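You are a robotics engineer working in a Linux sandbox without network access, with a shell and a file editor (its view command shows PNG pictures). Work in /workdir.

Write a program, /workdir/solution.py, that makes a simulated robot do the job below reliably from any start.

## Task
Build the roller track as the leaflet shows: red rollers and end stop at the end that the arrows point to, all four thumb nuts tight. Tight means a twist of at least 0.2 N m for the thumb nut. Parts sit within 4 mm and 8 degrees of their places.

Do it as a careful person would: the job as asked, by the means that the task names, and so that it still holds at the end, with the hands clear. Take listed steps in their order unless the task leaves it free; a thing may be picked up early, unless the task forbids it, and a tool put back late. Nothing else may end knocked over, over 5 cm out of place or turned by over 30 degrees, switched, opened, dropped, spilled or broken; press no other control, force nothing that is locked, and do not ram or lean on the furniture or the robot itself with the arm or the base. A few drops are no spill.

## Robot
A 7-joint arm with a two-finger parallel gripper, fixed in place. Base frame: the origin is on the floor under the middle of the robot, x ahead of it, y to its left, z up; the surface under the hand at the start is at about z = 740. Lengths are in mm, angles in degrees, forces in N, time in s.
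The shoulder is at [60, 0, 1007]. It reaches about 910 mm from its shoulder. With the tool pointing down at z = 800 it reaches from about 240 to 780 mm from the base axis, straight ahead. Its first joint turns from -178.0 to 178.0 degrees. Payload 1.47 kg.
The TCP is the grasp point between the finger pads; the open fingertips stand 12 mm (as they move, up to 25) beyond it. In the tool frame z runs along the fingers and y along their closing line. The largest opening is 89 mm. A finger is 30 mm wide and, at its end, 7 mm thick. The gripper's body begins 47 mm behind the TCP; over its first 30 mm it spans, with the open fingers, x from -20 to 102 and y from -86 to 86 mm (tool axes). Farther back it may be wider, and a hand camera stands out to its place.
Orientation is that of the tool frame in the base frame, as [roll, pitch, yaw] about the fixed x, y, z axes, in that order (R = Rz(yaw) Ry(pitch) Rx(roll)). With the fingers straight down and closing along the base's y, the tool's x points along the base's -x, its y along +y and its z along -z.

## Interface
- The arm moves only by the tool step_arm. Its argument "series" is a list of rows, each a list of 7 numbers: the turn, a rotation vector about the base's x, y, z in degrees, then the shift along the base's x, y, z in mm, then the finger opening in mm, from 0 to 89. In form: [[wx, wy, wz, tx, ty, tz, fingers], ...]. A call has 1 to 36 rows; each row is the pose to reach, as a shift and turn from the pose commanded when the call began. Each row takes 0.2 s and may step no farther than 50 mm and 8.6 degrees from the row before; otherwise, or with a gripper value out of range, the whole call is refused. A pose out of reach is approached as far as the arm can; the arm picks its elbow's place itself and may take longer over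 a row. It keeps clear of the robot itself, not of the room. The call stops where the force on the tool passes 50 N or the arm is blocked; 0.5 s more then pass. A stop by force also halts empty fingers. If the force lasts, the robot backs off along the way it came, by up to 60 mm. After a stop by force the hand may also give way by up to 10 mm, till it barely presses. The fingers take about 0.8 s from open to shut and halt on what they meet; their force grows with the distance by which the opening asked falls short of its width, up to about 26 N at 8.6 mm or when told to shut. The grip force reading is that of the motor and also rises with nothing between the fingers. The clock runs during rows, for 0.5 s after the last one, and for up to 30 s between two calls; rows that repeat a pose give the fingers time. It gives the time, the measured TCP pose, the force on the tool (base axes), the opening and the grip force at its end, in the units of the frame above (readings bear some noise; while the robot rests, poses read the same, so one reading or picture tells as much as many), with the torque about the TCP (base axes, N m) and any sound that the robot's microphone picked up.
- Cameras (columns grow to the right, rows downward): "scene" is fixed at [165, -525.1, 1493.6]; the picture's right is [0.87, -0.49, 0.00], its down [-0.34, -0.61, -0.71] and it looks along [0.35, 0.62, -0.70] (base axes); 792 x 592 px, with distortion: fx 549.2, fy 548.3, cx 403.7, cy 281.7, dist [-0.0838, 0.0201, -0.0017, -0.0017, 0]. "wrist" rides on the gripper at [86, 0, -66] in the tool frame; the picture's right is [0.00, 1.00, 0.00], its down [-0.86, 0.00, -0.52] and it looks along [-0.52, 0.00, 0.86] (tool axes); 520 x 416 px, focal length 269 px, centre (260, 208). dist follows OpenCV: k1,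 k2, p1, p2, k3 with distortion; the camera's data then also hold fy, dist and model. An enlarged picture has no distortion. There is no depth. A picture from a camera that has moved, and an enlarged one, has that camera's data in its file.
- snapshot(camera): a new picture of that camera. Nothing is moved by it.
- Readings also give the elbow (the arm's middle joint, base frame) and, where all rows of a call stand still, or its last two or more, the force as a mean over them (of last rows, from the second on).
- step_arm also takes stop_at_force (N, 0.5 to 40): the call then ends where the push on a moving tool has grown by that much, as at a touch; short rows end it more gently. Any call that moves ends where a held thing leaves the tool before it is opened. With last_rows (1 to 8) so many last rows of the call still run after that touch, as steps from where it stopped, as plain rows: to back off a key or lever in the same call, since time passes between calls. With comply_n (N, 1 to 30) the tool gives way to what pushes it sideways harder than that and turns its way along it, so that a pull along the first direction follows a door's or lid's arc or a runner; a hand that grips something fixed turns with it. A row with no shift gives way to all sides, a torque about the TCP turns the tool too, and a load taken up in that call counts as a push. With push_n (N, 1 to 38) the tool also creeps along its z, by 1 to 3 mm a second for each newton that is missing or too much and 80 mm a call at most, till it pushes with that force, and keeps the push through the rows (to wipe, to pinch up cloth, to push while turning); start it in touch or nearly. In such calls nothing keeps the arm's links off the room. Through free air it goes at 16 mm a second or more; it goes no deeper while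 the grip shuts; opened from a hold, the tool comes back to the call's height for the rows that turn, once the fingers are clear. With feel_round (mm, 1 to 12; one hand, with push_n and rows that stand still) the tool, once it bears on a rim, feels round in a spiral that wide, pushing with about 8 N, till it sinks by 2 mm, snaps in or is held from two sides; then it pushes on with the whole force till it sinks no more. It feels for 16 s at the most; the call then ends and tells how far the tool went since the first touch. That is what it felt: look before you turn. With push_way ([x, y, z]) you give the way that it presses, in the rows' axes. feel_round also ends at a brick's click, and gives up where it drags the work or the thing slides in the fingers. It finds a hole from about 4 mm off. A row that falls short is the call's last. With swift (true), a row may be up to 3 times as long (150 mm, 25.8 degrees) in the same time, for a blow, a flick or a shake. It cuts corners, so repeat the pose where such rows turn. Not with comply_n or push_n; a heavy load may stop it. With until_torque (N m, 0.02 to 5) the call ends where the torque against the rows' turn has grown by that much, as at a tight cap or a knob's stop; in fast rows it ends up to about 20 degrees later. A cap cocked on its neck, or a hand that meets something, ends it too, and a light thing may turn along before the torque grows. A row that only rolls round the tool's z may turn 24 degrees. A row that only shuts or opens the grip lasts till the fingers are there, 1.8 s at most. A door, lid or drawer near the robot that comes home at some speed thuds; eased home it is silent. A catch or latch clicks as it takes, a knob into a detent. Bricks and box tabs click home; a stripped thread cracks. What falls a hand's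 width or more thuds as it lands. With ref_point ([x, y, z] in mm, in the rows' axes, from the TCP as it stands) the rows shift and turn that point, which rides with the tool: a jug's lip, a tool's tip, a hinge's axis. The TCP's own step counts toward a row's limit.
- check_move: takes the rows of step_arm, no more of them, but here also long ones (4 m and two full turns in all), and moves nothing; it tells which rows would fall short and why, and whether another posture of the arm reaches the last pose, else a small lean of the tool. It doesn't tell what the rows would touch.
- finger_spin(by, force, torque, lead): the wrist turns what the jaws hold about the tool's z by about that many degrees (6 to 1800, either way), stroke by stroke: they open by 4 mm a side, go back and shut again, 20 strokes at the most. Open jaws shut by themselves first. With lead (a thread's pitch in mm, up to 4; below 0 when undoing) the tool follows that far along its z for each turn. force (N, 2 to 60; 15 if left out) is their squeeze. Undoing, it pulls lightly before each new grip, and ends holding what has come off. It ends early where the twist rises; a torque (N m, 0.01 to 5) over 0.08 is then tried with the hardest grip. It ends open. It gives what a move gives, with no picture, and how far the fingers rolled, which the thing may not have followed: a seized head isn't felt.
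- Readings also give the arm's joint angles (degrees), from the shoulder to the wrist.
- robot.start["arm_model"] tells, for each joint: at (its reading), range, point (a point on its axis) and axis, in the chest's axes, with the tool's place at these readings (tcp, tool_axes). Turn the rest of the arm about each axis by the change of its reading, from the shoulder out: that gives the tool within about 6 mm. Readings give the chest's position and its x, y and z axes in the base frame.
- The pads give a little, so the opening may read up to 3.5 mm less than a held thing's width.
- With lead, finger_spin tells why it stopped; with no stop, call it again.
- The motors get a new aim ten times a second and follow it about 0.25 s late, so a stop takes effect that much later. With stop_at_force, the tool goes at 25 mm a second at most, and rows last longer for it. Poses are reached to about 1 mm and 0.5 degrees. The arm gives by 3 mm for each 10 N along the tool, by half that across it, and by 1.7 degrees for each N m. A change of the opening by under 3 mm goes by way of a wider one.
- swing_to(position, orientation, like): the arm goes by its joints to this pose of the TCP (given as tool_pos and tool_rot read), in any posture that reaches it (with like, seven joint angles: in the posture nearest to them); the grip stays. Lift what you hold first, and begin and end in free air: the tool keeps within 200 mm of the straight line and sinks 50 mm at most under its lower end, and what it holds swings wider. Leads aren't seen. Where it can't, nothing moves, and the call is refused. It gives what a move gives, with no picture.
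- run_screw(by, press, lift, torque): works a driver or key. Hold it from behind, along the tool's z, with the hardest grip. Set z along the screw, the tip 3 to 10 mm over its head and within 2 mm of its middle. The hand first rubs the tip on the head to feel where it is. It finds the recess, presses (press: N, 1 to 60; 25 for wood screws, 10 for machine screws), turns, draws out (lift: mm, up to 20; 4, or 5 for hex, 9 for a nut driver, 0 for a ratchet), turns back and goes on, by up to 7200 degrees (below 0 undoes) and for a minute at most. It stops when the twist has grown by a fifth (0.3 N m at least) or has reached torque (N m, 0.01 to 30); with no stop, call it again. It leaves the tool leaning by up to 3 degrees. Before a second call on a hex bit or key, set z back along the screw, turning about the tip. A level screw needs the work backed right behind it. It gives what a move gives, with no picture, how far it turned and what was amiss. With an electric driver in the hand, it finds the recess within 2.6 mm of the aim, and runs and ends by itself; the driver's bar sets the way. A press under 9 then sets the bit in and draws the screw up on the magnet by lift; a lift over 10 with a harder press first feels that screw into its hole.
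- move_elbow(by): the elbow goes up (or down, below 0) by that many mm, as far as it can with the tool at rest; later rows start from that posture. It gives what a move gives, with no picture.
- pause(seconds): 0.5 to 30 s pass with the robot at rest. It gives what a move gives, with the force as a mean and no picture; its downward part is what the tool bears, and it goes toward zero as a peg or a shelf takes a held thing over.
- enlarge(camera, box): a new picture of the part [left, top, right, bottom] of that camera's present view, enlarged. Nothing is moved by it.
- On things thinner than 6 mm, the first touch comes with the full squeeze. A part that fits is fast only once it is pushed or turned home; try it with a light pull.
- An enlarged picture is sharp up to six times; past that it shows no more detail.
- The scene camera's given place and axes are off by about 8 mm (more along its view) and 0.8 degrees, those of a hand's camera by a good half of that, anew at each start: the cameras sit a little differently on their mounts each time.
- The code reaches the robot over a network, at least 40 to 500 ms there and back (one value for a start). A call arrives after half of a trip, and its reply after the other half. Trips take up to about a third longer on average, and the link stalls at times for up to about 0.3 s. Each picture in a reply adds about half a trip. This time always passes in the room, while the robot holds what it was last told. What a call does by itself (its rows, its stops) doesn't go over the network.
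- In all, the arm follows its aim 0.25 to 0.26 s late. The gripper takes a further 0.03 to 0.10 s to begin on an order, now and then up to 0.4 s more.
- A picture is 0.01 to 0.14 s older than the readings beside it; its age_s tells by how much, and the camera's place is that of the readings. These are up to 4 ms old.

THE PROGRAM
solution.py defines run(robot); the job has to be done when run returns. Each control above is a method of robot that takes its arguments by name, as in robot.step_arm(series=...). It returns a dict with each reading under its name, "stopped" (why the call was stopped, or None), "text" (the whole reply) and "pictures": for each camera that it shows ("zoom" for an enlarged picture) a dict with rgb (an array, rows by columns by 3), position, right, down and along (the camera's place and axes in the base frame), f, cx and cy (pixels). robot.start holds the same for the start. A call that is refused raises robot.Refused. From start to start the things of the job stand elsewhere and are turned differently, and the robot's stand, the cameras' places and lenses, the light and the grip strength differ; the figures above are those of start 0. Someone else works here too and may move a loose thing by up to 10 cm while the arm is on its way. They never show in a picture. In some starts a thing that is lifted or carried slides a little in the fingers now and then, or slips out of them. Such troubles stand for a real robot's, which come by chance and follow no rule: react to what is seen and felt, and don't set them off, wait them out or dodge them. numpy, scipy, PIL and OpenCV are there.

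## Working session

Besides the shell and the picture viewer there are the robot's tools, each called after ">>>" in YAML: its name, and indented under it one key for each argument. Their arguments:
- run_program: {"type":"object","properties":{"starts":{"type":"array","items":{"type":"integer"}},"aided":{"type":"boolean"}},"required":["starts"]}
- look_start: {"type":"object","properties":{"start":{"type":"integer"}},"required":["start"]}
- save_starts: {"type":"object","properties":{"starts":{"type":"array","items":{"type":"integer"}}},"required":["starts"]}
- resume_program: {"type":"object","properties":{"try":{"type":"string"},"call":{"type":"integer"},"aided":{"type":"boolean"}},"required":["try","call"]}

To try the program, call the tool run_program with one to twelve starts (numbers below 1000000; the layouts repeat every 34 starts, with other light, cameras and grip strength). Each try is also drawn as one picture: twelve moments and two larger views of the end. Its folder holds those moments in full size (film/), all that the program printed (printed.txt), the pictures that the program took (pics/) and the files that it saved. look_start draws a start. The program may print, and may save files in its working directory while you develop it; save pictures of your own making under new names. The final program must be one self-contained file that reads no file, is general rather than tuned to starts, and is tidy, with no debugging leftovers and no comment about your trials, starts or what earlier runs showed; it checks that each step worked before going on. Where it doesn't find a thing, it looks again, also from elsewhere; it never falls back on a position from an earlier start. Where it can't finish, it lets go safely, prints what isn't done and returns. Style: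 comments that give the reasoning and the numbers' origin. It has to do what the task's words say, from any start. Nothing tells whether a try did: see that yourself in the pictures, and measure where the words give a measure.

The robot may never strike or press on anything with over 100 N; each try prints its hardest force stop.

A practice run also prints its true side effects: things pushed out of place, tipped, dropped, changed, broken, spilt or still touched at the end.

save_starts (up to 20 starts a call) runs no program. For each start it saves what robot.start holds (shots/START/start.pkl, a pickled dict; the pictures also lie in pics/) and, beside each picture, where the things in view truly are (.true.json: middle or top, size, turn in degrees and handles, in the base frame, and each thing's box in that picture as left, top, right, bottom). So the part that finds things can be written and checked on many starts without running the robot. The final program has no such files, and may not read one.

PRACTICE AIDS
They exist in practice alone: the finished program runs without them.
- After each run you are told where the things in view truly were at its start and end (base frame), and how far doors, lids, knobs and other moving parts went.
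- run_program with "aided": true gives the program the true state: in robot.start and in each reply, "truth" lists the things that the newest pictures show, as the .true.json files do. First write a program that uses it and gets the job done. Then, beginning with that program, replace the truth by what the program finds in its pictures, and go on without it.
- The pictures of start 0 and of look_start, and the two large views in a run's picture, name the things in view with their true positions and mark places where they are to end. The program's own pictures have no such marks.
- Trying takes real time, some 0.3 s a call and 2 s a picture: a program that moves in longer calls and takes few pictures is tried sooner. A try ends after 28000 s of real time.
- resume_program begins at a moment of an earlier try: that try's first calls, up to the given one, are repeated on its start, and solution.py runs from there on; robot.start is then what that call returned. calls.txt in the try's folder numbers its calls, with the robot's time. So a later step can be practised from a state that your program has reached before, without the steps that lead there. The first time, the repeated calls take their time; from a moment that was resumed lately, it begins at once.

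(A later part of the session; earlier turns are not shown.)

>>> run_program:
  starts: [170,171,172,173,174,175,176,177]
  aided: true

```text
start 170: the program ran to its end; ended at 790 s after 364 calls; force stops 0; side effects: none; picture: runs/028_start170/film.png
truly, at the start (base frame, mm): track base middle [612.0, 96.0, 772.0], turned -87.0 degrees; notched rail middle [565.0, 324.0, 755.0], turned 2.0 degrees; guide bar middle [589.0, 420.0, 753.0], turned -1.0 degrees; notched rail middle [550.0, 369.0, 755.0], turned 0.0 degrees; guide bar middle [551.0, 488.0, 753.0], turned -1.0 degrees; plain roller middle [424.0, -263.0, 759.0], turned 15.0 degrees; plain roller middle [465.0, -252.0, 759.0], turned 15.0 degrees; plain roller middle [546.0, -231.0, 759.0], turned 15.0 degrees; plain roller middle [587.0, -220.0, 759.0], turned 15.0 degrees; plain roller middle [668.0, -199.0, 759.0], turned 15.0 degrees; plain roller middle [708.0, -188.0, 759.0], turned 15.0 degrees; brake roller middle [505.0, -242.0, 759.0], turned 15.0 degrees; brake roller middle [627.0, -210.0, 759.0], turned 15.0 degrees; end stop middle [385.0, -31.0, 750.0], turned -176.0 degrees; sensor bridge middle [458.0, -55.0, 765.0], turned 29.0 degrees; tray sensor middle [497.0, 264.0, 755.0], turned -83.0 degrees
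truly, at the end (base frame, mm): track base middle [612.0, 96.0, 772.0], turned -87.0 degrees; notched rail middle [605.0, 121.0, 759.0], turned -88.0 degrees; guide bar middle [589.0, 420.0, 753.0], turned -1.0 degrees; notched rail middle [550.0, 369.0, 755.0], turned 0.0 degrees; guide bar middle [551.0, 488.0, 753.0], turned -1.0 degrees; plain roller middle [424.0, -263.0, 759.0], turned 15.0 degrees; plain roller middle [465.0, -252.0, 759.0], turned 15.0 degrees; plain roller middle [546.0, -231.0, 759.0], turned 15.0 degrees; plain roller middle [587.0, -220.0, 759.0], turned 15.0 degrees; plain roller middle [668.0, -199.0, 759.0], turned 15.0 degrees; plain roller middle [708.0, -188.0, 759.0], turned 15.0 degrees; brake roller middle [505.0, -242.0, 759.0], turned 15.0 degrees; brake roller middle [627.0, -210.0, 759.0], turned 15.0 degrees; end stop middle [385.0, -31.0, 750.0], turned -176.0 degrees; sensor bridge middle [458.0, -55.0, 765.0], turned 29.0 degrees; tray sensor middle [439.0, 183.0, 752.0], turned -40.0 degrees
Not finished: a part does not come upright. Not mounted: 2 notched rail, 2 guide bar, 2 red roller, 6 plain roller, 1 end stop, 1 sensor bridge, 1 tray sensor, 4 thumb nut

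start 171: the program ran to its end; ended at 553 s after 310 calls; force stops 0; side effects: none; picture: runs/028_start171/film.png
truly, at the start (base frame, mm): track base middle [708.0, -7.0, 772.0], turned -97.0 degrees; notched rail middle [669.0, 208.0, 755.0], turned -4.0 degrees; guide bar middle [615.0, 316.0, 753.0], turned 1.0 degrees; notched rail middle [637.0, 263.0, 755.0], turned -2.0 degrees; guide bar middle [638.0, 372.0, 753.0], turned 3.0 degrees; plain roller middle [499.0, -313.0, 759.0], turned 6.0 degrees; plain roller middle [541.0, -309.0, 759.0], turned 6.0 degrees; plain roller middle [625.0, -301.0, 759.0], turned 6.0 degrees; plain roller middle [667.0, -297.0, 759.0], turned 6.0 degrees; plain roller middle [750.0, -289.0, 759.0], turned 6.0 degrees; plain roller middle [792.0, -284.0, 759.0], turned 6.0 degrees; brake roller middle [583.0, -305.0, 759.0], turned 6.0 degrees; brake roller middle [708.0, -293.0, 759.0], turned 6.0 degrees; end stop middle [514.0, -140.0, 750.0], turned -165.0 degrees; sensor bridge middle [578.0, -99.0, 765.0], turned 0.0 degrees; tray sensor middle [491.0, 28.0, 755.0], turned -138.0 degrees
truly, at the end (base frame, mm): track base middle [708.0, -7.0, 772.0], turned -97.0 degrees; notched rail middle [669.0, 207.0, 755.0], turned -4.0 degrees; guide bar middle [615.0, 318.0, 753.0], turned 0.0 degrees; notched rail middle [707.0, -22.0, 759.0], turned 84.0 degrees; guide bar middle [638.0, 372.0, 753.0], turned 3.0 degrees; plain roller middle [499.0, -313.0, 759.0], turned 6.0 degrees; plain roller middle [541.0, -309.0, 759.0], turned 6.0 degrees; plain roller middle [625.0, -301.0, 759.0], turned 6.0 degrees; plain roller middle [667.0, -297.0, 759.0], turned 6.0 degrees; plain roller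 middle [750.0, -289.0, 759.0], turned 6.0 degrees; plain roller middle [792.0, -284.0, 759.0], turned 6.0 degrees; brake roller middle [583.0, -305.0, 759.0], turned 6.0 degrees; brake roller middle [708.0, -293.0, 759.0], turned 6.0 degrees; end stop middle [514.0, -140.0, 750.0], turned -165.0 degrees; sensor bridge middle [578.0, -99.0, 765.0], turned 0.0 degrees; tray sensor middle [491.0, 28.0, 755.0], turned -138.0 degrees
Not finished: stopped on the way. Not mounted: 2 notched rail, 2 guide bar, 2 red roller, 6 plain roller, 1 end stop, 1 sensor bridge, 1 tray sensor, 4 thumb nut

start 172: the program ran to its end; ended at 1133 s after 640 calls; force stops 0; side effects: none; picture: runs/028_start172/film.png
truly, at the start (base frame, mm): track base middle [676.0, 18.0, 772.0], turned -89.0 degrees; notched rail middle [582.0, 235.0, 755.0], turned -2.0 degrees; guide bar middle [600.0, 368.0, 753.0], turned 0.0 degrees; notched rail middle [662.0, 306.0, 755.0], turned 8.0 degrees; guide bar middle [647.0, 427.0, 753.0], turned 4.0 degrees; plain roller middle [459.0, -227.0, 759.0], turned -11.0 degrees; plain roller middle [500.0, -235.0, 759.0], turned -11.0 degrees; plain roller middle [582.0, -252.0, 759.0], turned -11.0 degrees; plain roller middle [623.0, -260.0, 759.0], turned -11.0 degrees; plain roller middle [706.0, -276.0, 759.0], turned -11.0 degrees; plain roller middle [747.0, -285.0, 759.0], turned -11.0 degrees; brake roller middle [541.0, -243.0, 759.0], turned -11.0 degrees; brake roller middle [664.0, -268.0, 759.0], turned -11.0 degrees; end stop middle [435.0, -39.0, 750.0], turned -10.0 degrees; sensor bridge middle [533.0, -77.0, 765.0], turned 28.0 degrees; tray sensor middle [493.0, 8.0, 755.0], turned -89.0 degrees
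truly, at the end (base frame, mm): track base middle [677.0, 19.0, 772.0], turned -89.0 degrees; notched rail middle [724.0, 20.0, 765.0], turned -89.0 degrees; guide bar middle [723.0, 20.0, 793.0], turned -89.0 degrees; notched rail middle [630.0, 18.0, 765.0], turned -89.0 degrees; guide bar middle [629.0, 19.0, 793.0], turned -89.0 degrees; plain roller middle [676.0, 139.0, 771.0], turned -89.0 degrees; plain roller middle [675.0, 104.0, 771.0], turned 91.0 degrees; plain roller middle [676.0, 71.0, 771.0], turned 91.0 degrees; plain roller middle [676.0, 37.0, 771.0], turned 91.0 degrees; plain roller middle [677.0, 2.0, 771.0], turned 91.0 degrees; plain roller middle [678.0, -32.0, 771.0], turned 91.0 degrees; brake roller middle [679.0, -100.0, 771.0], turned 91.0 degrees; brake roller middle [678.0, -66.0, 771.0], turned 91.0 degrees; end stop middle [679.0, -129.0, 806.0], turned -89.0 degrees; sensor bridge middle [676.0, 168.0, 821.0], turned 91.0 degrees; tray sensor middle [676.0, 168.0, 850.0], turned 155.0 degrees
The roller track is built.

start 173: the program ran to its end; ended at 620 s after 334 calls; force stops 0; side effects: none; picture: runs/028_start173/film.png
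truly, at the start (base frame, mm): track base middle [649.0, 136.0, 772.0], turned 100.0 degrees; notched rail middle [397.0, 323.0, 755.0], turned -90.0 degrees; guide bar middle [588.0, 422.0, 753.0], turned -4.0 degrees; notched rail middle [624.0, 359.0, 755.0], turned -4.0 degrees; guide bar middle [640.0, 505.0, 753.0], turned -1.0 degrees; plain roller middle [463.0, -204.0, 759.0], turned 9.0 degrees; plain roller middle [504.0, -197.0, 759.0], turned 9.0 degrees; plain roller middle [587.0, -183.0, 759.0], turned 9.0 degrees; plain roller middle [628.0, -177.0, 759.0], turned 9.0 degrees; plain roller middle [711.0, -163.0, 759.0], turned 9.0 degrees; plain roller middle [753.0, -157.0, 759.0], turned 9.0 degrees; brake roller middle [546.0, -190.0, 759.0], turned 9.0 degrees; brake roller middle [670.0, -170.0, 759.0], turned 9.0 degrees; end stop middle [433.0, 17.0, 750.0], turned 175.0 degrees; sensor bridge middle [482.0, 16.0, 765.0], turned -1.0 degrees; tray sensor middle [489.0, 115.0, 755.0], turned -147.0 degrees
truly, at the end (base frame, mm): track base middle [649.0, 136.0, 772.0], turned 100.0 degrees; notched rail middle [695.0, 145.0, 765.0], turned -80.0 degrees; guide bar middle [588.0, 422.0, 753.0], turned -4.0 degrees; notched rail middle [570.0, -301.0, 749.0], turned -170.0 degrees; guide bar middle [640.0, 505.0, 753.0], turned -1.0 degrees; plain roller middle [463.0, -204.0, 759.0], turned 9.0 degrees; plain roller middle [504.0, -197.0, 759.0], turned 9.0 degrees; plain roller middle [587.0, -184.0, 759.0], turned 9.0 degrees; plain roller middle [628.0, -177.0, 759.0], turned 9.0 degrees; plain roller middle [711.0, -163.0, 759.0], turned 9.0 degrees; plain roller middle [753.0, -157.0, 759.0], turned 9.0 degrees; brake roller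 middle [546.0, -190.0, 759.0], turned 9.0 degrees; brake roller middle [670.0, -170.0, 759.0], turned 9.0 degrees; end stop middle [433.0, 17.0, 750.0], turned 175.0 degrees; sensor bridge middle [482.0, 16.0, 765.0], turned -1.0 degrees; roller rack middle [608.0, -180.0, 750.0], turned -81.0 degrees
Not finished: the notched rail is not where it was. Not mounted: 1 notched rail, 2 guide bar, 2 red roller, 6 plain roller, 1 end stop, 1 sensor bridge, 1 tray sensor, 4 thumb nut

start 174: the program ran to its end; ended at 982 s after 550 calls; force stops 0; side effects: none; picture: runs/028_start174/film.png
truly, at the start (base frame, mm): track base middle [674.0, -41.0, 772.0], turned -87.0 degrees; notched rail middle [591.0, 177.0, 755.0], turned 1.0 degrees; guide bar middle [603.0, 261.0, 753.0], turned -3.0 degrees; notched rail middle [681.0, 214.0, 755.0], turned 0.0 degrees; guide bar middle [606.0, 332.0, 753.0], turned -2.0 degrees; plain roller middle [448.0, -396.0, 759.0], turned 15.0 degrees; plain roller middle [488.0, -385.0, 759.0], turned 15.0 degrees; plain roller middle [570.0, -363.0, 759.0], turned 15.0 degrees; plain roller middle [610.0, -352.0, 759.0], turned 15.0 degrees; plain roller middle [691.0, -330.0, 759.0], turned 15.0 degrees; plain roller middle [732.0, -319.0, 759.0], turned 15.0 degrees; brake roller middle [529.0, -374.0, 759.0], turned 15.0 degrees; brake roller middle [651.0, -341.0, 759.0], turned 15.0 degrees; end stop middle [427.0, -94.0, 750.0], turned -8.0 degrees; sensor bridge middle [515.0, -186.0, 765.0], turned 22.0 degrees; tray sensor middle [533.0, 135.0, 755.0], turned 23.0 degrees
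truly, at the end (base frame, mm): track base middle [674.0, -41.0, 772.0], turned -87.0 degrees; notched rail middle [721.0, -38.0, 765.0], turned -87.0 degrees; guide bar middle [720.0, -39.0, 793.0], turned -86.0 degrees; notched rail middle [627.0, -44.0, 765.0], turned -87.0 degrees; guide bar middle [627.0, -44.0, 793.0], turned -86.0 degrees; plain roller middle [667.0, 78.0, 771.0], turned -87.0 degrees; plain roller middle [669.0, 44.0, 771.0], turned 93.0 degrees; plain roller middle [670.0, 10.0, 771.0], turned 93.0 degrees; plain roller middle [672.0, -24.0, 771.0], turned 93.0 degrees; plain roller middle [675.0, -58.0, 771.0], turned 93.0 degrees; plain roller middle [676.0, -92.0, 771.0], turned 93.0 degrees; brake roller middle [681.0, -160.0, 771.0], turned 93.0 degrees; brake roller middle [679.0, -126.0, 771.0], turned 93.0 degrees; end stop middle [683.0, -189.0, 806.0], turned -86.0 degrees; sensor bridge middle [665.0, 107.0, 821.0], turned 94.0 degrees; tray sensor middle [665.0, 107.0, 850.0], turned 12.0 degrees
The roller track is built.

start 175: the program ran to its end; ended at 1762 s after 897 calls; force stops 0; side effects: none; picture: runs/028_start175/film.png
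truly, at the start (base frame, mm): track base middle [611.0, -66.0, 772.0], turned -88.0 degrees; notched rail middle [550.0, 170.0, 755.0], turned 0.0 degrees; guide bar middle [550.0, 268.0, 753.0], turned 0.0 degrees; notched rail middle [608.0, 220.0, 755.0], turned -5.0 degrees; guide bar middle [561.0, 341.0, 753.0], turned -169.0 degrees; plain roller middle [433.0, -408.0, 759.0], turned 9.0 degrees; plain roller middle [475.0, -402.0, 759.0], turned 9.0 degrees; plain roller middle [558.0, -389.0, 759.0], turned 9.0 degrees; plain roller middle [599.0, -382.0, 759.0], turned 9.0 degrees; plain roller middle [682.0, -369.0, 759.0], turned 9.0 degrees; plain roller middle [723.0, -363.0, 759.0], turned 9.0 degrees; brake roller middle [516.0, -395.0, 759.0], turned 9.0 degrees; brake roller middle [641.0, -376.0, 759.0], turned 9.0 degrees; end stop middle [392.0, -210.0, 750.0], turned 36.0 degrees; sensor bridge middle [493.0, -95.0, 765.0], turned -2.0 degrees; tray sensor middle [424.0, -75.0, 755.0], turned -114.0 degrees
truly, at the end (base frame, mm): track base middle [611.0, -66.0, 772.0], turned -88.0 degrees; notched rail middle [658.0, -63.0, 765.0], turned -88.0 degrees; guide bar middle [657.0, -64.0, 794.0], turned -88.0 degrees; notched rail middle [564.0, -66.0, 765.0], turned -88.0 degrees; guide bar middle [563.0, -66.0, 794.0], turned 92.0 degrees; plain roller middle [606.0, 53.0, 771.0], turned -88.0 degrees; plain roller middle [608.0, 20.0, 771.0], turned 92.0 degrees; plain roller middle [609.0, -13.0, 771.0], turned 92.0 degrees; plain roller middle [609.0, -47.0, 771.0], turned 92.0 degrees; plain roller middle [611.0, -82.0, 771.0], turned 92.0 degrees; plain roller middle [612.0, -116.0, 771.0], turned 92.0 degrees; brake roller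 middle [614.0, -184.0, 771.0], turned 92.0 degrees; brake roller middle [614.0, -150.0, 771.0], turned 92.0 degrees; end stop middle [392.0, -210.0, 750.0], turned 36.0 degrees; sensor bridge middle [606.0, 82.0, 821.0], turned 91.0 degrees; tray sensor middle [579.0, 139.0, 755.0], turned 107.0 degrees
Not finished: no tray sensor is to be found. Not mounted: 1 end stop, 1 tray sensor

start 176: the program ran to its end; ended at 1635 s after 864 calls; force stops 0; side effects: none; picture: runs/028_start176/film.png
truly, at the start (base frame, mm): track base middle [602.0, -65.0, 772.0], turned -95.0 degrees; notched rail middle [536.0, 158.0, 755.0], turned -3.0 degrees; guide bar middle [506.0, 362.0, 753.0], turned 1.0 degrees; notched rail middle [576.0, 223.0, 755.0], turned -3.0 degrees; guide bar middle [629.0, 292.0, 753.0], turned -176.0 degrees; plain roller middle [443.0, -367.0, 759.0], turned 7.0 degrees; plain roller middle [485.0, -362.0, 759.0], turned 7.0 degrees; plain roller middle [569.0, -352.0, 759.0], turned 7.0 degrees; plain roller middle [610.0, -347.0, 759.0], turned 7.0 degrees; plain roller middle [694.0, -337.0, 759.0], turned 7.0 degrees; plain roller middle [735.0, -333.0, 759.0], turned 7.0 degrees; brake roller middle [527.0, -357.0, 759.0], turned 7.0 degrees; brake roller middle [652.0, -342.0, 759.0], turned 7.0 degrees; end stop middle [446.0, -198.0, 750.0], turned -42.0 degrees; sensor bridge middle [470.0, -64.0, 765.0], turned 3.0 degrees; tray sensor middle [378.0, -24.0, 755.0], turned 47.0 degrees
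truly, at the end (base frame, mm): track base middle [602.0, -65.0, 772.0], turned -95.0 degrees; notched rail middle [649.0, -70.0, 765.0], turned -94.0 degrees; guide bar middle [649.0, -70.0, 794.0], turned -95.0 degrees; notched rail middle [556.0, -62.0, 765.0], turned -94.0 degrees; guide bar middle [555.0, -62.0, 794.0], turned 85.0 degrees; plain roller middle [611.0, 53.0, 771.0], turned -95.0 degrees; plain roller middle [608.0, 19.0, 771.0], turned 85.0 degrees; plain roller middle [607.0, -14.0, 771.0], turned 85.0 degrees; plain roller middle [603.0, -49.0, 771.0], turned 85.0 degrees; plain roller middle [601.0, -82.0, 771.0], turned 85.0 degrees; plain roller middle [598.0, -117.0, 771.0], turned 85.0 degrees; brake roller middle [592.0, -185.0, 771.0], turned 85.0 degrees; brake roller middle [596.0, -151.0, 771.0], turned 85.0 degrees; end stop middle [446.0, -198.0, 750.0], turned -42.0 degrees; sensor bridge middle [616.0, 81.0, 821.0], turned 85.0 degrees; tray sensor middle [590.0, 40.0, 788.0], turned -53.0 degrees
Not finished: no tray sensor is to be found. Not mounted: 1 end stop, 1 tray sensor

start 177: the program ran to its end; ended at 1359 s after 748 calls; force stops 0; side effects: none; picture: runs/028_start177/film.png
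truly, at the start (base frame, mm): track base middle [573.0, -24.0, 772.0], turned -92.0 degrees; notched rail middle [513.0, 216.0, 755.0], turned 0.0 degrees; guide bar middle [597.0, 318.0, 753.0], turned -2.0 degrees; notched rail middle [534.0, 261.0, 755.0], turned 0.0 degrees; guide bar middle [625.0, 370.0, 753.0], turned -4.0 degrees; plain roller middle [428.0, -332.0, 759.0], turned 8.0 degrees; plain roller middle [470.0, -326.0, 759.0], turned 8.0 degrees; plain roller middle [553.0, -315.0, 759.0], turned 8.0 degrees; plain roller middle [594.0, -309.0, 759.0], turned 8.0 degrees; plain roller middle [677.0, -297.0, 759.0], turned 8.0 degrees; plain roller middle [719.0, -291.0, 759.0], turned 8.0 degrees; brake roller middle [511.0, -321.0, 759.0], turned 8.0 degrees; brake roller middle [636.0, -303.0, 759.0], turned 8.0 degrees; end stop middle [443.0, -12.0, 750.0], turned 10.0 degrees; sensor bridge middle [453.0, -147.0, 765.0], turned 7.0 degrees; tray sensor middle [380.0, -119.0, 755.0], turned 70.0 degrees
truly, at the end (base frame, mm): track base middle [573.0, -24.0, 772.0], turned -92.0 degrees; notched rail middle [526.0, -23.0, 765.0], turned -92.0 degrees; guide bar middle [619.0, -26.0, 793.0], turned -92.0 degrees; notched rail middle [621.0, -25.0, 765.0], turned -92.0 degrees; guide bar middle [525.0, -22.0, 793.0], turned -92.0 degrees; plain roller middle [576.0, 95.0, 771.0], turned -91.0 degrees; plain roller middle [575.0, 60.0, 771.0], turned 89.0 degrees; plain roller middle [574.0, 27.0, 771.0], turned 89.0 degrees; plain roller middle [573.0, -7.0, 771.0], turned 89.0 degrees; plain roller middle [572.0, -41.0, 771.0], turned 89.0 degrees; plain roller middle [571.0, -76.0, 771.0], turned 89.0 degrees; brake roller middle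 [570.0, -143.0, 771.0], turned 89.0 degrees; brake roller middle [571.0, -110.0, 771.0], turned 89.0 degrees; end stop middle [569.0, -173.0, 806.0], turned 88.0 degrees; sensor bridge middle [577.0, 124.0, 821.0], turned -92.0 degrees; tray sensor middle [577.0, 124.0, 850.0], turned 98.0 degrees
The roller track is built.
```

```bash
cd /workdir; cat > dev/rec.sh <<'E'
# rec.sh RUN a b : the recovery lines of a run
awk -v a=${2:-0} -v b=${3:-9999} '/^   #[0-9]+/{n=substr($1,2)+0} n>=a && n<=b' /workdir/runs/$1/dev.log | grep -E "^(=====|INJECT|pinch|spot|examine|check|set down|TROUBLE|leads|drag|grasp none)|left the|sound" | awk '/^=====/{h=$0; t=($(NF-4)=="tilt"||1); if ($0 ~ /tilt 0.00/) {p=0; next} else p=1} /^(INJECT|TROUBLE)/{p=1} p' | sed -e 's/ t [0-9.]* \[.*\] g / g /' | cut -c1-${4:-170}
E
for s in 170 171; do echo "--- $s"; bash dev/rec.sh 028_start$s | head -48; done
```

```text
--- 170
INJECT notched rail 0.96 [656.01 111.52 854.15] in base [-13.72  44.95 113.47] 30
TROUBLE stopped on the way 32
   #33 swing  g 0.00 22.60 stopped: the held thing left the tool; the commanded pose is now the measured one
set down 41.01 0.00
leads notched rail [[580.0, 204.0], [582.0, 199.0], [650.0, 90.0]]
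examine notched rail [579.89 204.03 765.  ] 4 12489 0.67 1.00 [569.24 192.81 759.2 ] 90.12 [-0.3  1.   0.2 -0.6 90. ]
leads tray sensor [[438.0, 176.0], [435.0, 183.0], [495.0, -425.0], [497.0, -444.0]]
examine tray sensor [438.37 176.   765.  ] 4 1107 0.63 1.00 [448.58 194.52 752.66] 91.09 [-0.1  0.4  0.4 -1.  90. ]
===== 0 notched rail 77 tilt 90.12 [-98.22 -38.64  18.45]
pinch 6.70 30 40 roll -90 -> [-90] lean 0.21 [ -4.  -19.9  15. ]
spot [590. 120. 750.] -87.72 lean 0.00 93
check notched rail 0.77 1.00 0.81 moved [ 0.67 -0.19 -0.41] [-0.   -0.01 -0.  ] err [-0.3  0.2  0.4 -0.6 90. ]
set down 1.00 30.30
examine notched rail [590.  120.  758.9] 4 9886 0.61 0.96 [589.92 118.92 759.05] 89.89 [-0.2  0.4  0.1  0.  90. ]
===== 0 notched rail 103 tilt 89.89 [-23.56 -20.91  18.29]
pinch 7.69 30 40 roll -90 -> [-90] lean 0.17 [  0.  -19.9  15. ]
spot [590. 120. 750.] -87.72 lean 0.00 96
check notched rail 0.69 1.00 0.83 moved [-0.05 -0.31 -0.07] [ 0.    0.05 -0.  ] err [-0.3  0.5  0.4 -0.  90. ]
set down 1.00 29.90
examine notched rail [590.  120.  758.9] 4 10040 0.61 0.97 [589.16 120.02 759.09] 89.99 [-1.   0.5  0.1 -0.  90. ]
===== 0 notched rail 129 tilt 89.99 [-24.69 -21.63  18.33]
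pinch 8.69 30 40 roll -90 -> [-90] lean 0.15 [  0.  -19.9  15. ]
spot [590. 120. 750.] -87.72 lean 0.00 96
check notched rail 0.68 1.00 0.83 moved [-0.04  0.01 -0.12] [ 0.    0.04 -0.  ] err [-1.1  0.6  0.1 -0.1 90. ]
set down 1.30 30.00
examine notched rail [590.  120.  758.9] 4 9260 0.61 0.94 [590.17 119.69 759.32] 89.95 [-0.9  0.3  0.3 -0.7 90. ]
===== 0 notched rail 155 tilt 89.95 [-24.32 -20.63  18.57]
pinch 9.69 30 40 roll -90 -> [-90] lean 0.18 [  0.  -19.9  15. ]
spot [590. 120. 750.] -87.72 lean 0.00 96
check notched rail 0.68 1.00 0.83 moved [ 0.45  0.04 -0.08] [ 0.    0.03 -0.  ] err [-1.  -0.2  0.3 -0.7 90. ]
set down 0.00 30.20
examine notched rail [590.  120.  758.9] 4 9110 0.62 0.93 [589.95 121.37 759.06] 90.02 [-1.2  1.   0.1  0.3 90. ]
===== 0 notched rail 181 tilt 90.02 [-26.01 -20.78  18.31]
pinch 10.69 30 40 roll -90 -> [-90] lean 0.14 [  0.  -19.9  15. ]
spot [590. 120. 750.] -87.72 lean 0.00 96
check notched rail 0.67 1.00 0.83 moved [-0.07 -0.15 -0.06] [-0. -0. -0.] err [-1.2  1.   0.2  0.3 90. ]
set down 1.10 29.80
examine notched rail [590.  120.  758.9] 4 10528 0.61 0.96 [589.89 120.35 759.02] 89.92 [-0.2  0.9  0.   0.2 90. ]
===== 0 notched rail 207 tilt 89.92 [-24.99 -20.88  18.26]
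pinch 11.69 30 40 roll -90 -> [-90] lean 0.18 [  0.  -19.9  15. ]
spot [590. 120. 750.] -87.72 lean 0.00 96
check notched rail 0.66 1.00 0.83 moved [-0.29  0.01 -0.2 ] [ 0.    0.04 -0.  ] err [-0.4  1.2  0.   0.2 90. ]
set down 0.30 30.10
examine notched rail [590.  120.  758.9] 4 11037 0.61 0.97 [589.72 118.64 759.16] 89.93 [-0.4  0.2  0.2  0.2 90. ]
===== 0 notched rail 233 tilt 89.93 [-23.28 -21.12  18.4 ]
pinch 12.69 30 40 roll -90 -> [-90] lean 0.15 [  0.  -19.9  15. ]
spot [590. 120. 750.] -87.72 lean 0.00 96
check notched rail 0.69 1.00 0.83 moved [ 0.06 -0.22 -0.03] [ 0.    0.05 -0.  ] err [-0.4  0.1  0.4  0.2 90. ]
--- 171
INJECT notched rail 0.25 [679.64 202.97 855.32] in base [-205.15  -51.66  115.44] 29
TROUBLE stopped on the way 31
leads notched rail [[674.0, 259.0], [674.0, 267.0]]
examine notched rail [673.73 258.79 765.  ] 4 12943 0.78 1.00 [682.52 250.02 748.65] 90.08 [-0.4 -0.1 -0.4  0.7 90. ]
===== 0 notched rail 61 tilt 90.08 [-252.32  -54.11    8.87]
pinch 0.60 33 43 roll 30 -> [0] lean 15.08 [ 0.   22.55 20.57]
spot [700. -10. 750.] 83.45 lean 45.00 11
check notched rail 0.59 1.00 0.81 moved [-0.18 -0.15 -0.05] [-0.   -0.03  0.  ] err [-0.2 -0.1 -0.5  0.7 90. ]
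set down 0.16 31.00
examine notched rail [700.   -10.   754.45] 4 9284 0.70 0.98 [695.54 -10.35 779.68] 179.75 [-0.4 -0.4 -0.2  0.6  0. ]
===== 0 notched rail 89 tilt 179.75 [  4.88 -11.47  39.91]
pinch 11.58 18 28 roll -129 -> [-90] lean 0.25 [ -0.     0.   -11.13]
spot [690.   0. 750.] -96.55 lean 51.00 3
check notched rail 0.71 1.00 0.81 moved [-0.05  0.    0.09] [0.   0.   0.02] err [-0.4 -0.3 -0.3  0.6  0. ]
set down -0.57 18.20
examine notched rail [690.     0.   775.67] 4 8701 0.66 0.91 [707.    -1.98 758.71] 90.94 [ 0.2 -0.3 -0.5  0.7 90. ]
===== 0 notched rail 117 tilt 90.94 [-4.75 -1.04 18.93]
pinch 6.72 30 40 roll -90 -> [-90] lean 0.94 [  0.  -19.9  15. ]
spot [690. -20. 750.] -96.55 lean 0.00 68
check notched rail 0.80 1.00 0.79 moved [ 0.31  0.   -0.04] [-0.   -0.02 -0.  ] err [ 0.3 -0.  -0.5  0.7 90. ]
set down -0.30 30.00
examine notched rail [690.  -20.  758.9] 4 9998 0.66 0.96 [690.04 -19.63 758.46] 89.55 [-0.1  0.8 -0.4 -0.1 90. ]
===== 0 notched rail 143 tilt 89.55 [ 14.72 -15.88  18.68]
pinch 7.70 30 40 roll -90 -> [-90] lean 0.46 [  0.  -19.9  15. ]
spot [690. -20. 750.] -96.55 lean 0.00 68
check notched rail 0.70 1.00 0.80 moved [-0.26 -0.05  0.29] [ 0. -0.  0.] err [ 0.2  1.  -0.4 -0.1 90. ]
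set down 0.10 30.30
examine notched rail [690.  -20.  758.9] 4 9444 0.67 0.95 [689.93 -19.5  758.33] 89.42 [-0.3 -0.2 -0.5  0.4 90. ]
===== 0 notched rail 169 tilt 89.42 [ 14.61 -16.01  18.55]
pinch 8.70 30 40 roll -90 -> [-90] lean 0.58 [  0.  -19.9  15. ]
spot [690. -20. 750.] -96.55 lean 0.00 68
check notched rail 0.70 1.00 0.79 moved [-0.24 -0.07  0.31] [ 0.   -0.02  0.  ] err [ 0.1 -0.  -0.4  0.4 90. ]
set down -0.50 30.10
examine notched rail [690.  -20.  758.9] 4 11556 0.66 0.99 [689.66 -20.02 758.82] 89.56 [-0.5  0.3 -0.1  0.4 90. ]
===== 0 notched rail 195 tilt 89.56 [ 15.16 -16.22  19.04]
pinch 9.70 30 40 roll -90 -> [-90] lean 0.44 [  0.  -19.9  15. ]
spot [690. -20. 750.] -96.55 lean 0.00 68
check notched rail 0.71 1.00 0.80 moved [0.1  0.01 0.13] [ 0.   -0.05  0.  ] err [-0.4  0.2 -0.1  0.5 90. ]
set down 0.70 30.00
examine notched rail [690.  -20.  758.9] 4 12627 0.67 1.00 [689.95 -19.36 758.2 ] 89.28 [-0.3 -0.  -0.6  0.5 90. ]
===== 0 notched rail 221 tilt 89.28 [ 14.46 -16.    18.42]
pinch 10.71 30 40 roll -90 -> [-90] lean 0.72 [  0.  -19.9  15. ]
spot [690. -20. 750.] -96.55 lean 0.00 68
check notched rail 0.71 1.00 0.79 moved [ 0.15 -0.14 -0.02] [ 0. -0.  0.] err [-0.3 -0.2 -0.5  0.5 90. ]
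set down 0.00 29.90
examine notched rail [690.  -20.  758.9] 4 10495 0.66 0.96 [690.29 -20.11 758.27] 89.29 [ 0.1  0.2 -0.5  0.6 90. ]
===== 0 notched rail 247 tilt 89.29 [ 15.17 -15.58  18.49]
pinch 11.71 30 40 roll -90 -> [-90] lean 0.71 [  0.  -19.9  15. ]
```

```bash
cd /workdir; grep -B1 "^examine notched rail \[700" runs/028_start171/dev.log | head -1; echo "--- 173"; bash dev/rec.sh 028_start173 | head -42; echo "--- 175"; bash dev/rec.sh 028_start175 0 9999 150| grep -v "^check\|^set down" | head -64
```

```text
  fits [(110, 86, 127, 0.42), (103, 64, 94, 0.44), (104, 64, 94, 0.43), (180, 283, 283, 0.7), (106, 55, 81, 0.37), (88, 38, 56, 0.37), (180, 283, 283, 0.7), (103, 99, 145, 0.46), (88, 38, 56, 0.37), (82, 198, 291, 0.54)]
--- 173
INJECT notched rail 0.95 [607.78 140.54 855.88] in base [ 11.64  39.8  115.34] 56
TROUBLE stopped on the way 58
leads notched rail [[635.0, 159.0], [633.0, 158.0], [652.0, 60.0]]
examine notched rail [634.54 159.02 765.  ] 4 12367 0.57 0.97 [618.45 154.43 759.02] 90.98 [ 0.  -0.6 -0.2 -0.3 90. ]
===== 1 notched rail 88 tilt 90.98 [23.41 26.79 18.29]
pinch 6.72 30 40 roll -90 -> [-90] lean 0.99 [  0.  -19.9  15. ]
spot [ 600. -280.  740.] -170.26 lean 0.00 197
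check notched rail 0.63 1.00 0.84 moved [-0.81  0.05  0.2 ] [-0.   -0.02 -0.  ] err [ 0.1  0.3 -0.3 -0.3 90. ]
set down 2.20 29.90
examine notched rail [ 600.  -280.   748.9] 4 5025 0.80 0.83 [ 599.88 -279.78  748.65] 90.63 [-0.6 -0.5 -0.5 -0.3 90. ]
===== 1 notched rail 114 tilt 90.63 [-401.41  118.51    7.91]
pinch 0.63 33 43 roll -30 -> [0] lean 15.63 [  0.   -22.55  20.57]
pinch 0.63 33 43 roll -30 -> [0] lean 15.63 [  0.   -22.55  20.57]
spot [580. -80. 740.] -170.26 lean 45.00 23
check notched rail 0.69 0.83 0.84 moved [ 0.3  -0.22  0.12] [ 0.   -0.06 -0.  ] err [-0.9 -0.6 -0.3 -0.3 90. ]
set down -0.14 31.60
examine notched rail [580.   -80.   744.45] 4 8017 0.77 0.87 [581.9  -83.6  748.74] 89.52 [-0.6 -0.3 -0.1 -0.2 90. ]
===== 1 notched rail 142 tilt 89.52 [-205.01  103.06    8.  ]
pinch 7.70 30 36 roll -90 -> [-90] lean 0.49 [  0.  -19.9  15. ]
spot [ 600. -280.  740.] -170.26 lean 0.00 197
check notched rail 0.89 1.00 0.84 moved [-0.8   0.06  0.27] [ 0.   -0.05  0.  ] err [ 0.3 -0.4 -0.2 -0.1 90. ]
set down -0.40 30.00
examine notched rail [ 600.  -280.   748.9] 4 3070 0.64 0.77 [ 667.15 -268.94  748.49] 91.36 [66.6 11.4 -0.9 -0.4 90. ]
===== 1 notched rail 168 tilt 91.36 [-402.1    50.38    7.75]
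pinch 8.73 30 40 roll -90 -> [-90] lean 1.36 [  0.  -19.9  15. ]
spot [ 600. -280.  740.] -170.26 lean 0.00 197
check notched rail 0.63 0.81 0.84 moved [-0.35 -0.04  0.06] [ 0.   -0.09 -0.  ] err [67.  11.4 -0.8 -0.3 90. ]
set down -1.50 30.10
examine notched rail [ 600.  -280.   748.9] 4 1020 0.47 0.54 [ 632.11 -304.59  748.49] 89.42 [94.6 16.1 -0.4 -0.3 90. ]
TROUBLE the notched rail is not where it was left 194
leads notched rail [[532.0, -299.0], [545.0, -304.0]]
examine notched rail [ 532.37 -298.65  765.  ] 4 3274 0.64 0.72 [ 600.27 -279.77  748.59] 91.07 [67.8 11.5 -0.7 -0.2 90. ]
===== 1 notched rail 222 tilt 91.07 [-401.52  118.01    7.73]
pinch 9.72 30 40 roll -90 -> [-90] lean 1.07 [  0.  -19.9  15. ]
spot [ 600. -280.  740.] -170.25 lean 0.00 197
check notched rail 0.64 0.80 0.84 moved [0.03 0.   0.31] [ 0.   -0.08 -0.  ] err [67.8 11.2 -0.7 -0.1 90. ]
set down -0.50 30.10
examine notched rail [ 600.  -280.   748.9] 4 2068 0.52 0.63 [ 614.11 -308.89  748.67] 89.71 [76.6 12.8 -0.3 -0.5 90. ]
===== 1 notched rail 248 tilt 89.71 [-432.55  109.3     7.81]
pinch 1.59 33 43 roll 30 -> [0] lean 14.71 [ 0.   22.55 20.57]
spot [580. -80. 740.] 9.75 lean 45.00 21
check notched rail 0.47 0.76 0.84 moved [-0.46 -0.02 -0.1 ] [-0.   -0.68 -0.  ] err [77.3 12.8 -0.3 -1.1 90. ]
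--- 175
INJECT notched rail 0.88 [ 578.44  -35.74 1055.8 ] in base [-30.72 -31.69 315.71] 48
TROUBLE stopped on the way 50
leads notched rail [[619.0, -47.0], [613.0, 9.0], [617.0, 58.0]]
examine notched rail [618.98 -46.7  765.  ] 4 9450 0.57 0.92 [598.6  -29.63 759.03] 91.19 [-0.5  0.5 -0.3 -0.6 90. ]
===== 1 notched rail 80 tilt 91.19 [-36.33 -11.23  18.65]
pinch 6.73 30 40 roll -90 -> [-90] lean 1.19 [  0.  -19.9  15. ]
spot [560. 170. 740.] 1.69 lean 0.00 89
examine notched rail [560.  170.  748.9] 4 9450 0.83 1.00 [559.35 170.45 748.52] 89.75 [-0.   0.3 -0.4 -0.6 90. ]
===== 1 notched rail 106 tilt 89.75 [-237.47  -44.58    8.14]
pinch 0.59 33 43 roll 30 -> [0] lean 14.75 [ 0.   22.55 20.57]
spot [560. 200. 740.] -178.31 lean 45.00 12
examine notched rail [560.   200.   744.45] 4 7310 0.83 0.95 [561.36 194.91 740.22] 0.30 [-0.7 -0.   0.1 -0.5  0. ]
===== 1 notched rail 134 tilt 0.30 [-261.86  -41.85   -0.16]
INJECT guide bar 0.74 [552.58 160.71 853.47] in base [-227.95  -51.64  113.09] 324
TROUBLE stopped on the way 326
leads guide bar [[559.0, 173.0], [570.0, 159.0]]
examine guide bar [559.14 172.53 765.  ] 4 4492 0.84 1.00 [556.92 168.8  739.33] 0.65 [-0.  -0.1 -0.7 -0.2  0. ]
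===== 11 guide bar 356 tilt 0.65 [-236.14  -46.     -0.9 ]
INJECT thumb nut 0.76 [603.    31.34 863.78] in base [-96.66  -4.53 123.55] 383
TROUBLE stopped on the way 385
leads thumb nut [[598.0, 38.0], [597.0, 23.0], [599.0, 54.0], [397.0, -50.0], [485.0, 386.0], [647.0, -538.0]]
examine thumb nut [598.43  38.29 765.  ] 4 1524 0.86 1.00 [593.63  36.48 775.19] 2.90 [nan nan nan nan]
TROUBLE the fingers met something 419
leads thumb nut [[599.0, 39.0], [599.0, 54.0], [597.0, 23.0], [610.0, -523.0], [578.0, -591.0], [634.0, -587.0]]
examine thumb nut [598.69  38.6  765.  ] 4 1485 0.85 1.00 [593.84  36.66 775.21] 2.10 [nan nan nan nan]
TROUBLE the fingers met something 453
leads thumb nut [[599.0, 39.0], [599.0, 54.0], [597.0, 23.0], [342.0, 72.0], [441.0, -164.0], [484.0, 386.0]]
examine thumb nut [598.85  38.65 765.  ] 4 1493 0.86 1.00 [593.8   36.58 775.05] 2.43 [nan nan nan nan]
INJECT tray sensor 0.89 [593.66  64.86 906.85] in base [-130.27  -12.54  166.99] 616
TROUBLE stopped on the way 618
leads tray sensor [[574.0, 152.0], [573.0, 129.0], [498.0, -588.0]]
examine tray sensor [574.12 151.71 765.  ] 2 464 0.69 0.36 [578.66 139.49 769.62] 178.87 [ -0.5   0.3  -0.1  30.8 180. ]
leads tray sensor [[498.0, -588.0]]
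examine tray sensor [ 497.72 -588.32  765.  ] 4 943 0.31 0.69 [ 493.04 -587.66  767.57] 130.70 [ -80.3 -736.3    3.    13.2  180. ]
leads tray sensor []
leads tray sensor []
leads tray sensor []
TROUBLE no tray sensor is to be found 666
leads tray sensor [[574.0, 151.0], [574.0, 129.0], [498.0, -590.0]]
examine tray sensor [574.49 151.35 765.  ] 2 482 0.68 0.36 [578.67 139.4  769.34] 179.22 [ -0.4   0.2  -0.4 -43.9 180. ]
leads tray sensor [[498.0, -590.0]]
examine tray sensor [ 497.6  -590.03  765.  ] 4 920 0.31 0.61 [ 501.42 -589.63  763.44] 131.05 [ -81.2 -739.1   -1.2  -36.2  180. ]
leads tray sensor []
leads tray sensor []
leads tray sensor []
TROUBLE no tray sensor is to be found 712
leads tray sensor [[574.0, 152.0], [574.0, 129.0], [498.0, -588.0]]
examine tray sensor [574.36 151.8  765.  ] 2 460 0.69 0.36 [578.72 139.51 769.59] 178.97 [ -0.4   0.3  -0.1  34.9 180. ]
leads tray sensor [[498.0, -588.0]]
examine tray sensor [ 498.19 -588.14  765.  ] 4 1022 0.32 0.60 [ 500.99 -588.61  765.31] 134.25 [ -81.6 -737.5    0.1  -37.2  180. ]
leads tray sensor []
leads tray sensor []
leads tray sensor []
TROUBLE no tray sensor is to be found 758
leads tray sensor [[574.0, 152.0], [573.0, 129.0], [498.0, -589.0]]
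examine tray sensor [573.89 151.8  765.  ] 2 477 0.69 0.39 [578.68 139.45 769.94] 178.93 [ -0.5   0.2   0.2  39.1 180. ]
leads tray sensor [[498.0, -589.0]]
examine tray sensor [ 497.75 -588.58  765.  ] 4 959 0.32 0.51 [ 499.7  -590.95  761.44] 130.80 [ -83.7 -740.2   -3.2  -40.2  180. ]
leads tray sensor []
leads tray sensor []
leads tray sensor []
TROUBLE no tray sensor is to be found 804
leads tray sensor [[574.0, 152.0], [574.0, 128.0], [499.0, -588.0]]
examine tray sensor [574.37 151.67 765.  ] 2 468 0.69 0.39 [578.66 139.44 769.56] 178.99 [ -0.3   0.2  -0.1 -14.2 180. ]
```

```bash
cd /workdir; for r in 028_start173 028_start171 028_start175 027_start3; do awk '/^pinch .* 33 /{p=1} p&&/^   #/{for(i=1;i<=NF;i++) if($i=="g") printf "%s ", $(i+1)} /^set down/{if(p) print ""; p=0}' runs/$r/dev.log | head -2; done; python3 dev/pics.py 028_start173:168 028_start171:89 028_start175:638 028_start175:410 2>&1 | tail -1; ls runs/028_start175/fit | sed -n '/04[0-2]/p;/06[2-4]/p' | tr '\n' ' '; cat dev/pics.py
```

```text
89.00 42.80 42.80 32.40 32.40 32.40 31.60 31.60 31.60 31.60 
88.70 43.30 43.30 32.00 31.60 30.50 30.50 30.50 29.80 29.80 
88.80 43.10 43.10 32.40 32.20 32.20 31.00 31.00 31.00 31.00 
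88.60 43.30 43.30 32.30 32.30 32.30 31.80 31.80 31.80 31.80 
88.80 42.60 42.60 31.80 31.80 31.80 31.80 31.80 31.80 31.80 
0041.jpg 0406.jpg 0415.jpg 0418.jpg 0633.jpg 0645.jpg import sys; sys.path.insert(0,'/workdir/dev')
from core import *
# usage: pics.py out run:n run:n ...
ims=[]; cache={}
for a in sys.argv[1:]:
    run,n=a.split(':')
    if run not in cache: cache={run:calls('/workdir/runs/'+run)}
    c=cache[run]; n=int(n)
    while not c[n][2].get('pictures'): n+=1
    p=list(c[n][2]['pictures'].values())[-1]
    im=cv2.resize(np.array(p['rgb']),(520,416)); cv2.putText(im,'%s:%d'%(run,n),(5,18),0,.55,(255,0,0),2); ims.append(im)
w=min(3,len(ims))
while len(ims)%w: ims.append(np.zeros_like(ims[0]))
cv2.imwrite('/tmp/z.png',np.vstack([np.hstack(ims[i:i+w]) for i in range(0,len(ims),w)])[...,::-1])
```

```bash
cd /workdir; python3 - <<'E'
import cv2,numpy as np,glob
def near(run,n):
    fs=sorted(glob.glob('runs/%s/fit/*.jpg'%run)); return cv2.imread(min(fs,key=lambda f:abs(int(f[-8:-4])-n)))
ims=[near(*a) for a in (('028_start173',168),('028_start171',89),('028_start175',633),('028_start175',406))]
ims=[cv2.resize(i,(780,624)) for i in ims]
cv2.imwrite('/tmp/z.png',np.vstack([np.hstack(ims[:2]),np.hstack(ims[2:])]))
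E
echo "--- 176"; bash dev/rec.sh 028_start176 0 700 150| grep -v "^check\|^set down" | head -40
```

```text
--- 176
INJECT notched rail 0.63 [623.03  21.06 855.72] in base [-87.46  13.31 115.01] 30
TROUBLE stopped on the way 32
leads notched rail [[636.0, -2.0], [682.0, -78.0], [636.0, 12.0], [566.0, 135.0]]
examine notched rail [636.39  -2.   765.  ] 4 6288 0.80 0.92 [622.19  25.98 750.  ] 0.24 [ 0.1 -0.1 -0.1  0.6  0. ]
===== 0 notched rail 62 tilt 0.24 [-92.32  11.9    9.1 ]
INJECT guide bar 0.41 [ 636.28  130.14 1062.06] in base [-198.09   17.17  321.16] 271
TROUBLE stopped on the way 273
leads guide bar [[653.0, 188.0], [655.0, 196.0], [711.0, 75.0]]
examine guide bar [652.6  188.48 765.  ] 4 4909 0.84 1.00 [649.89 189.88 749.47] 89.92 [ 0.2 -0.7  0.5 -0.2 90. ]
===== 11 guide bar 303 tilt 89.92 [-258.74   25.7     9.07]
pinch -0.42 16 26 roll -39 -> [0] lean 0.08 [  0.   -25.06   8.  ]
spot [560. 250. 740.] -19.88 lean 51.00 933
examine guide bar [560.   250.   745.51] 4 4601 0.86 1.00 [558.89 249.03 740.56] 0.10 [-0.1  0.   0.6  0.2  0. ]
===== 11 guide bar 330 tilt 0.10 [-309.93  -70.01    0.16]
   #339 swing  g 0.10 22.70 stopped: the held thing left the tool; the commanded pose is now the measured one
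TROUBLE stopped on the way 339
leads guide bar [[569.0, 115.0], [569.0, 126.0], [624.0, 88.0], [691.0, -41.0]]
examine guide bar [568.86 115.07 765.  ] 4 5075 0.83 1.00 [582.99 107.44 774.99] 16.97 [ 0.2 -0.3 -0.6  0.4 17. ]
===== 11 guide bar 369 tilt 16.97 [-170.95  -33.65   34.58]
INJECT thumb nut 0.59 [572.31 -16.6  865.38] in base [-46.65 -34.42 124.98] 416
TROUBLE stopped on the way 418
leads thumb nut [[581.0, -13.0], [581.0, -31.0], [583.0, -47.0], [764.0, 5.0], [405.0, 152.0], [429.0, 24.0]]
examine thumb nut [581.09 -13.48 765.  ] 4 1040 0.63 0.89 [571.28 -25.48 784.27] 68.48 [nan nan nan nan]
===== 13 thumb nut 448 tilt 68.48 [-37.62 -34.41  44.01]
pinch -1.05 26 32 roll 18 -> [0] lean 1.52 [ 0.   15.32 29.35]
spot [480. 200. 740.] 115.16 lean 52.00 17655
   #455 step_ [0.0, -0.0, -0.0, 0.0, 0.0, 29.3, 0.0] g 0.00 22.90 stopped in row 1: the held thing left the tool; the commanded pose is now the measur
TROUBLE stopped on the way up 455
leads thumb nut [[582.0, -14.0], [582.0, -30.0], [582.0, -47.0], [355.0, 51.0], [649.0, -539.0], [612.0, -526.0]]
examine thumb nut [582.08 -13.82 765.  ] 4 1191 0.69 0.97 [572.58 -24.77 781.91] 57.72 [nan nan nan nan]
===== 13 thumb nut 486 tilt 57.72 [-38.45 -33.15  41.54]
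pinch -1.70 26 29 roll 9 -> [0] lean 2.28 [ 0.   12.52 32.09]
spot [480. 200. 740.] 115.22 lean 51.00 18392
examine thumb nut [480.   200.   741.23] 4 1024 0.81 1.00 [480.95 199.94 740.55] 0.67 [nan nan nan nan]
INJECT tray sensor 0.94 [602.11  71.11 909.35] in base [-136.61  -12.51  168.98] 601
TROUBLE stopped on the way 603
leads tray sensor [[594.0, 51.0], [592.0, 34.0], [499.0, -591.0]]
leads tray sensor [[499.0, -591.0]]
examine tray sensor [ 499.22 -591.09  765.  ] 4 936 0.31 0.58 [ 501.87 -590.17  764.92] 133.46 [ -92.4 -639.9  -33.2   29.2  136. ]
leads tray sensor []
```

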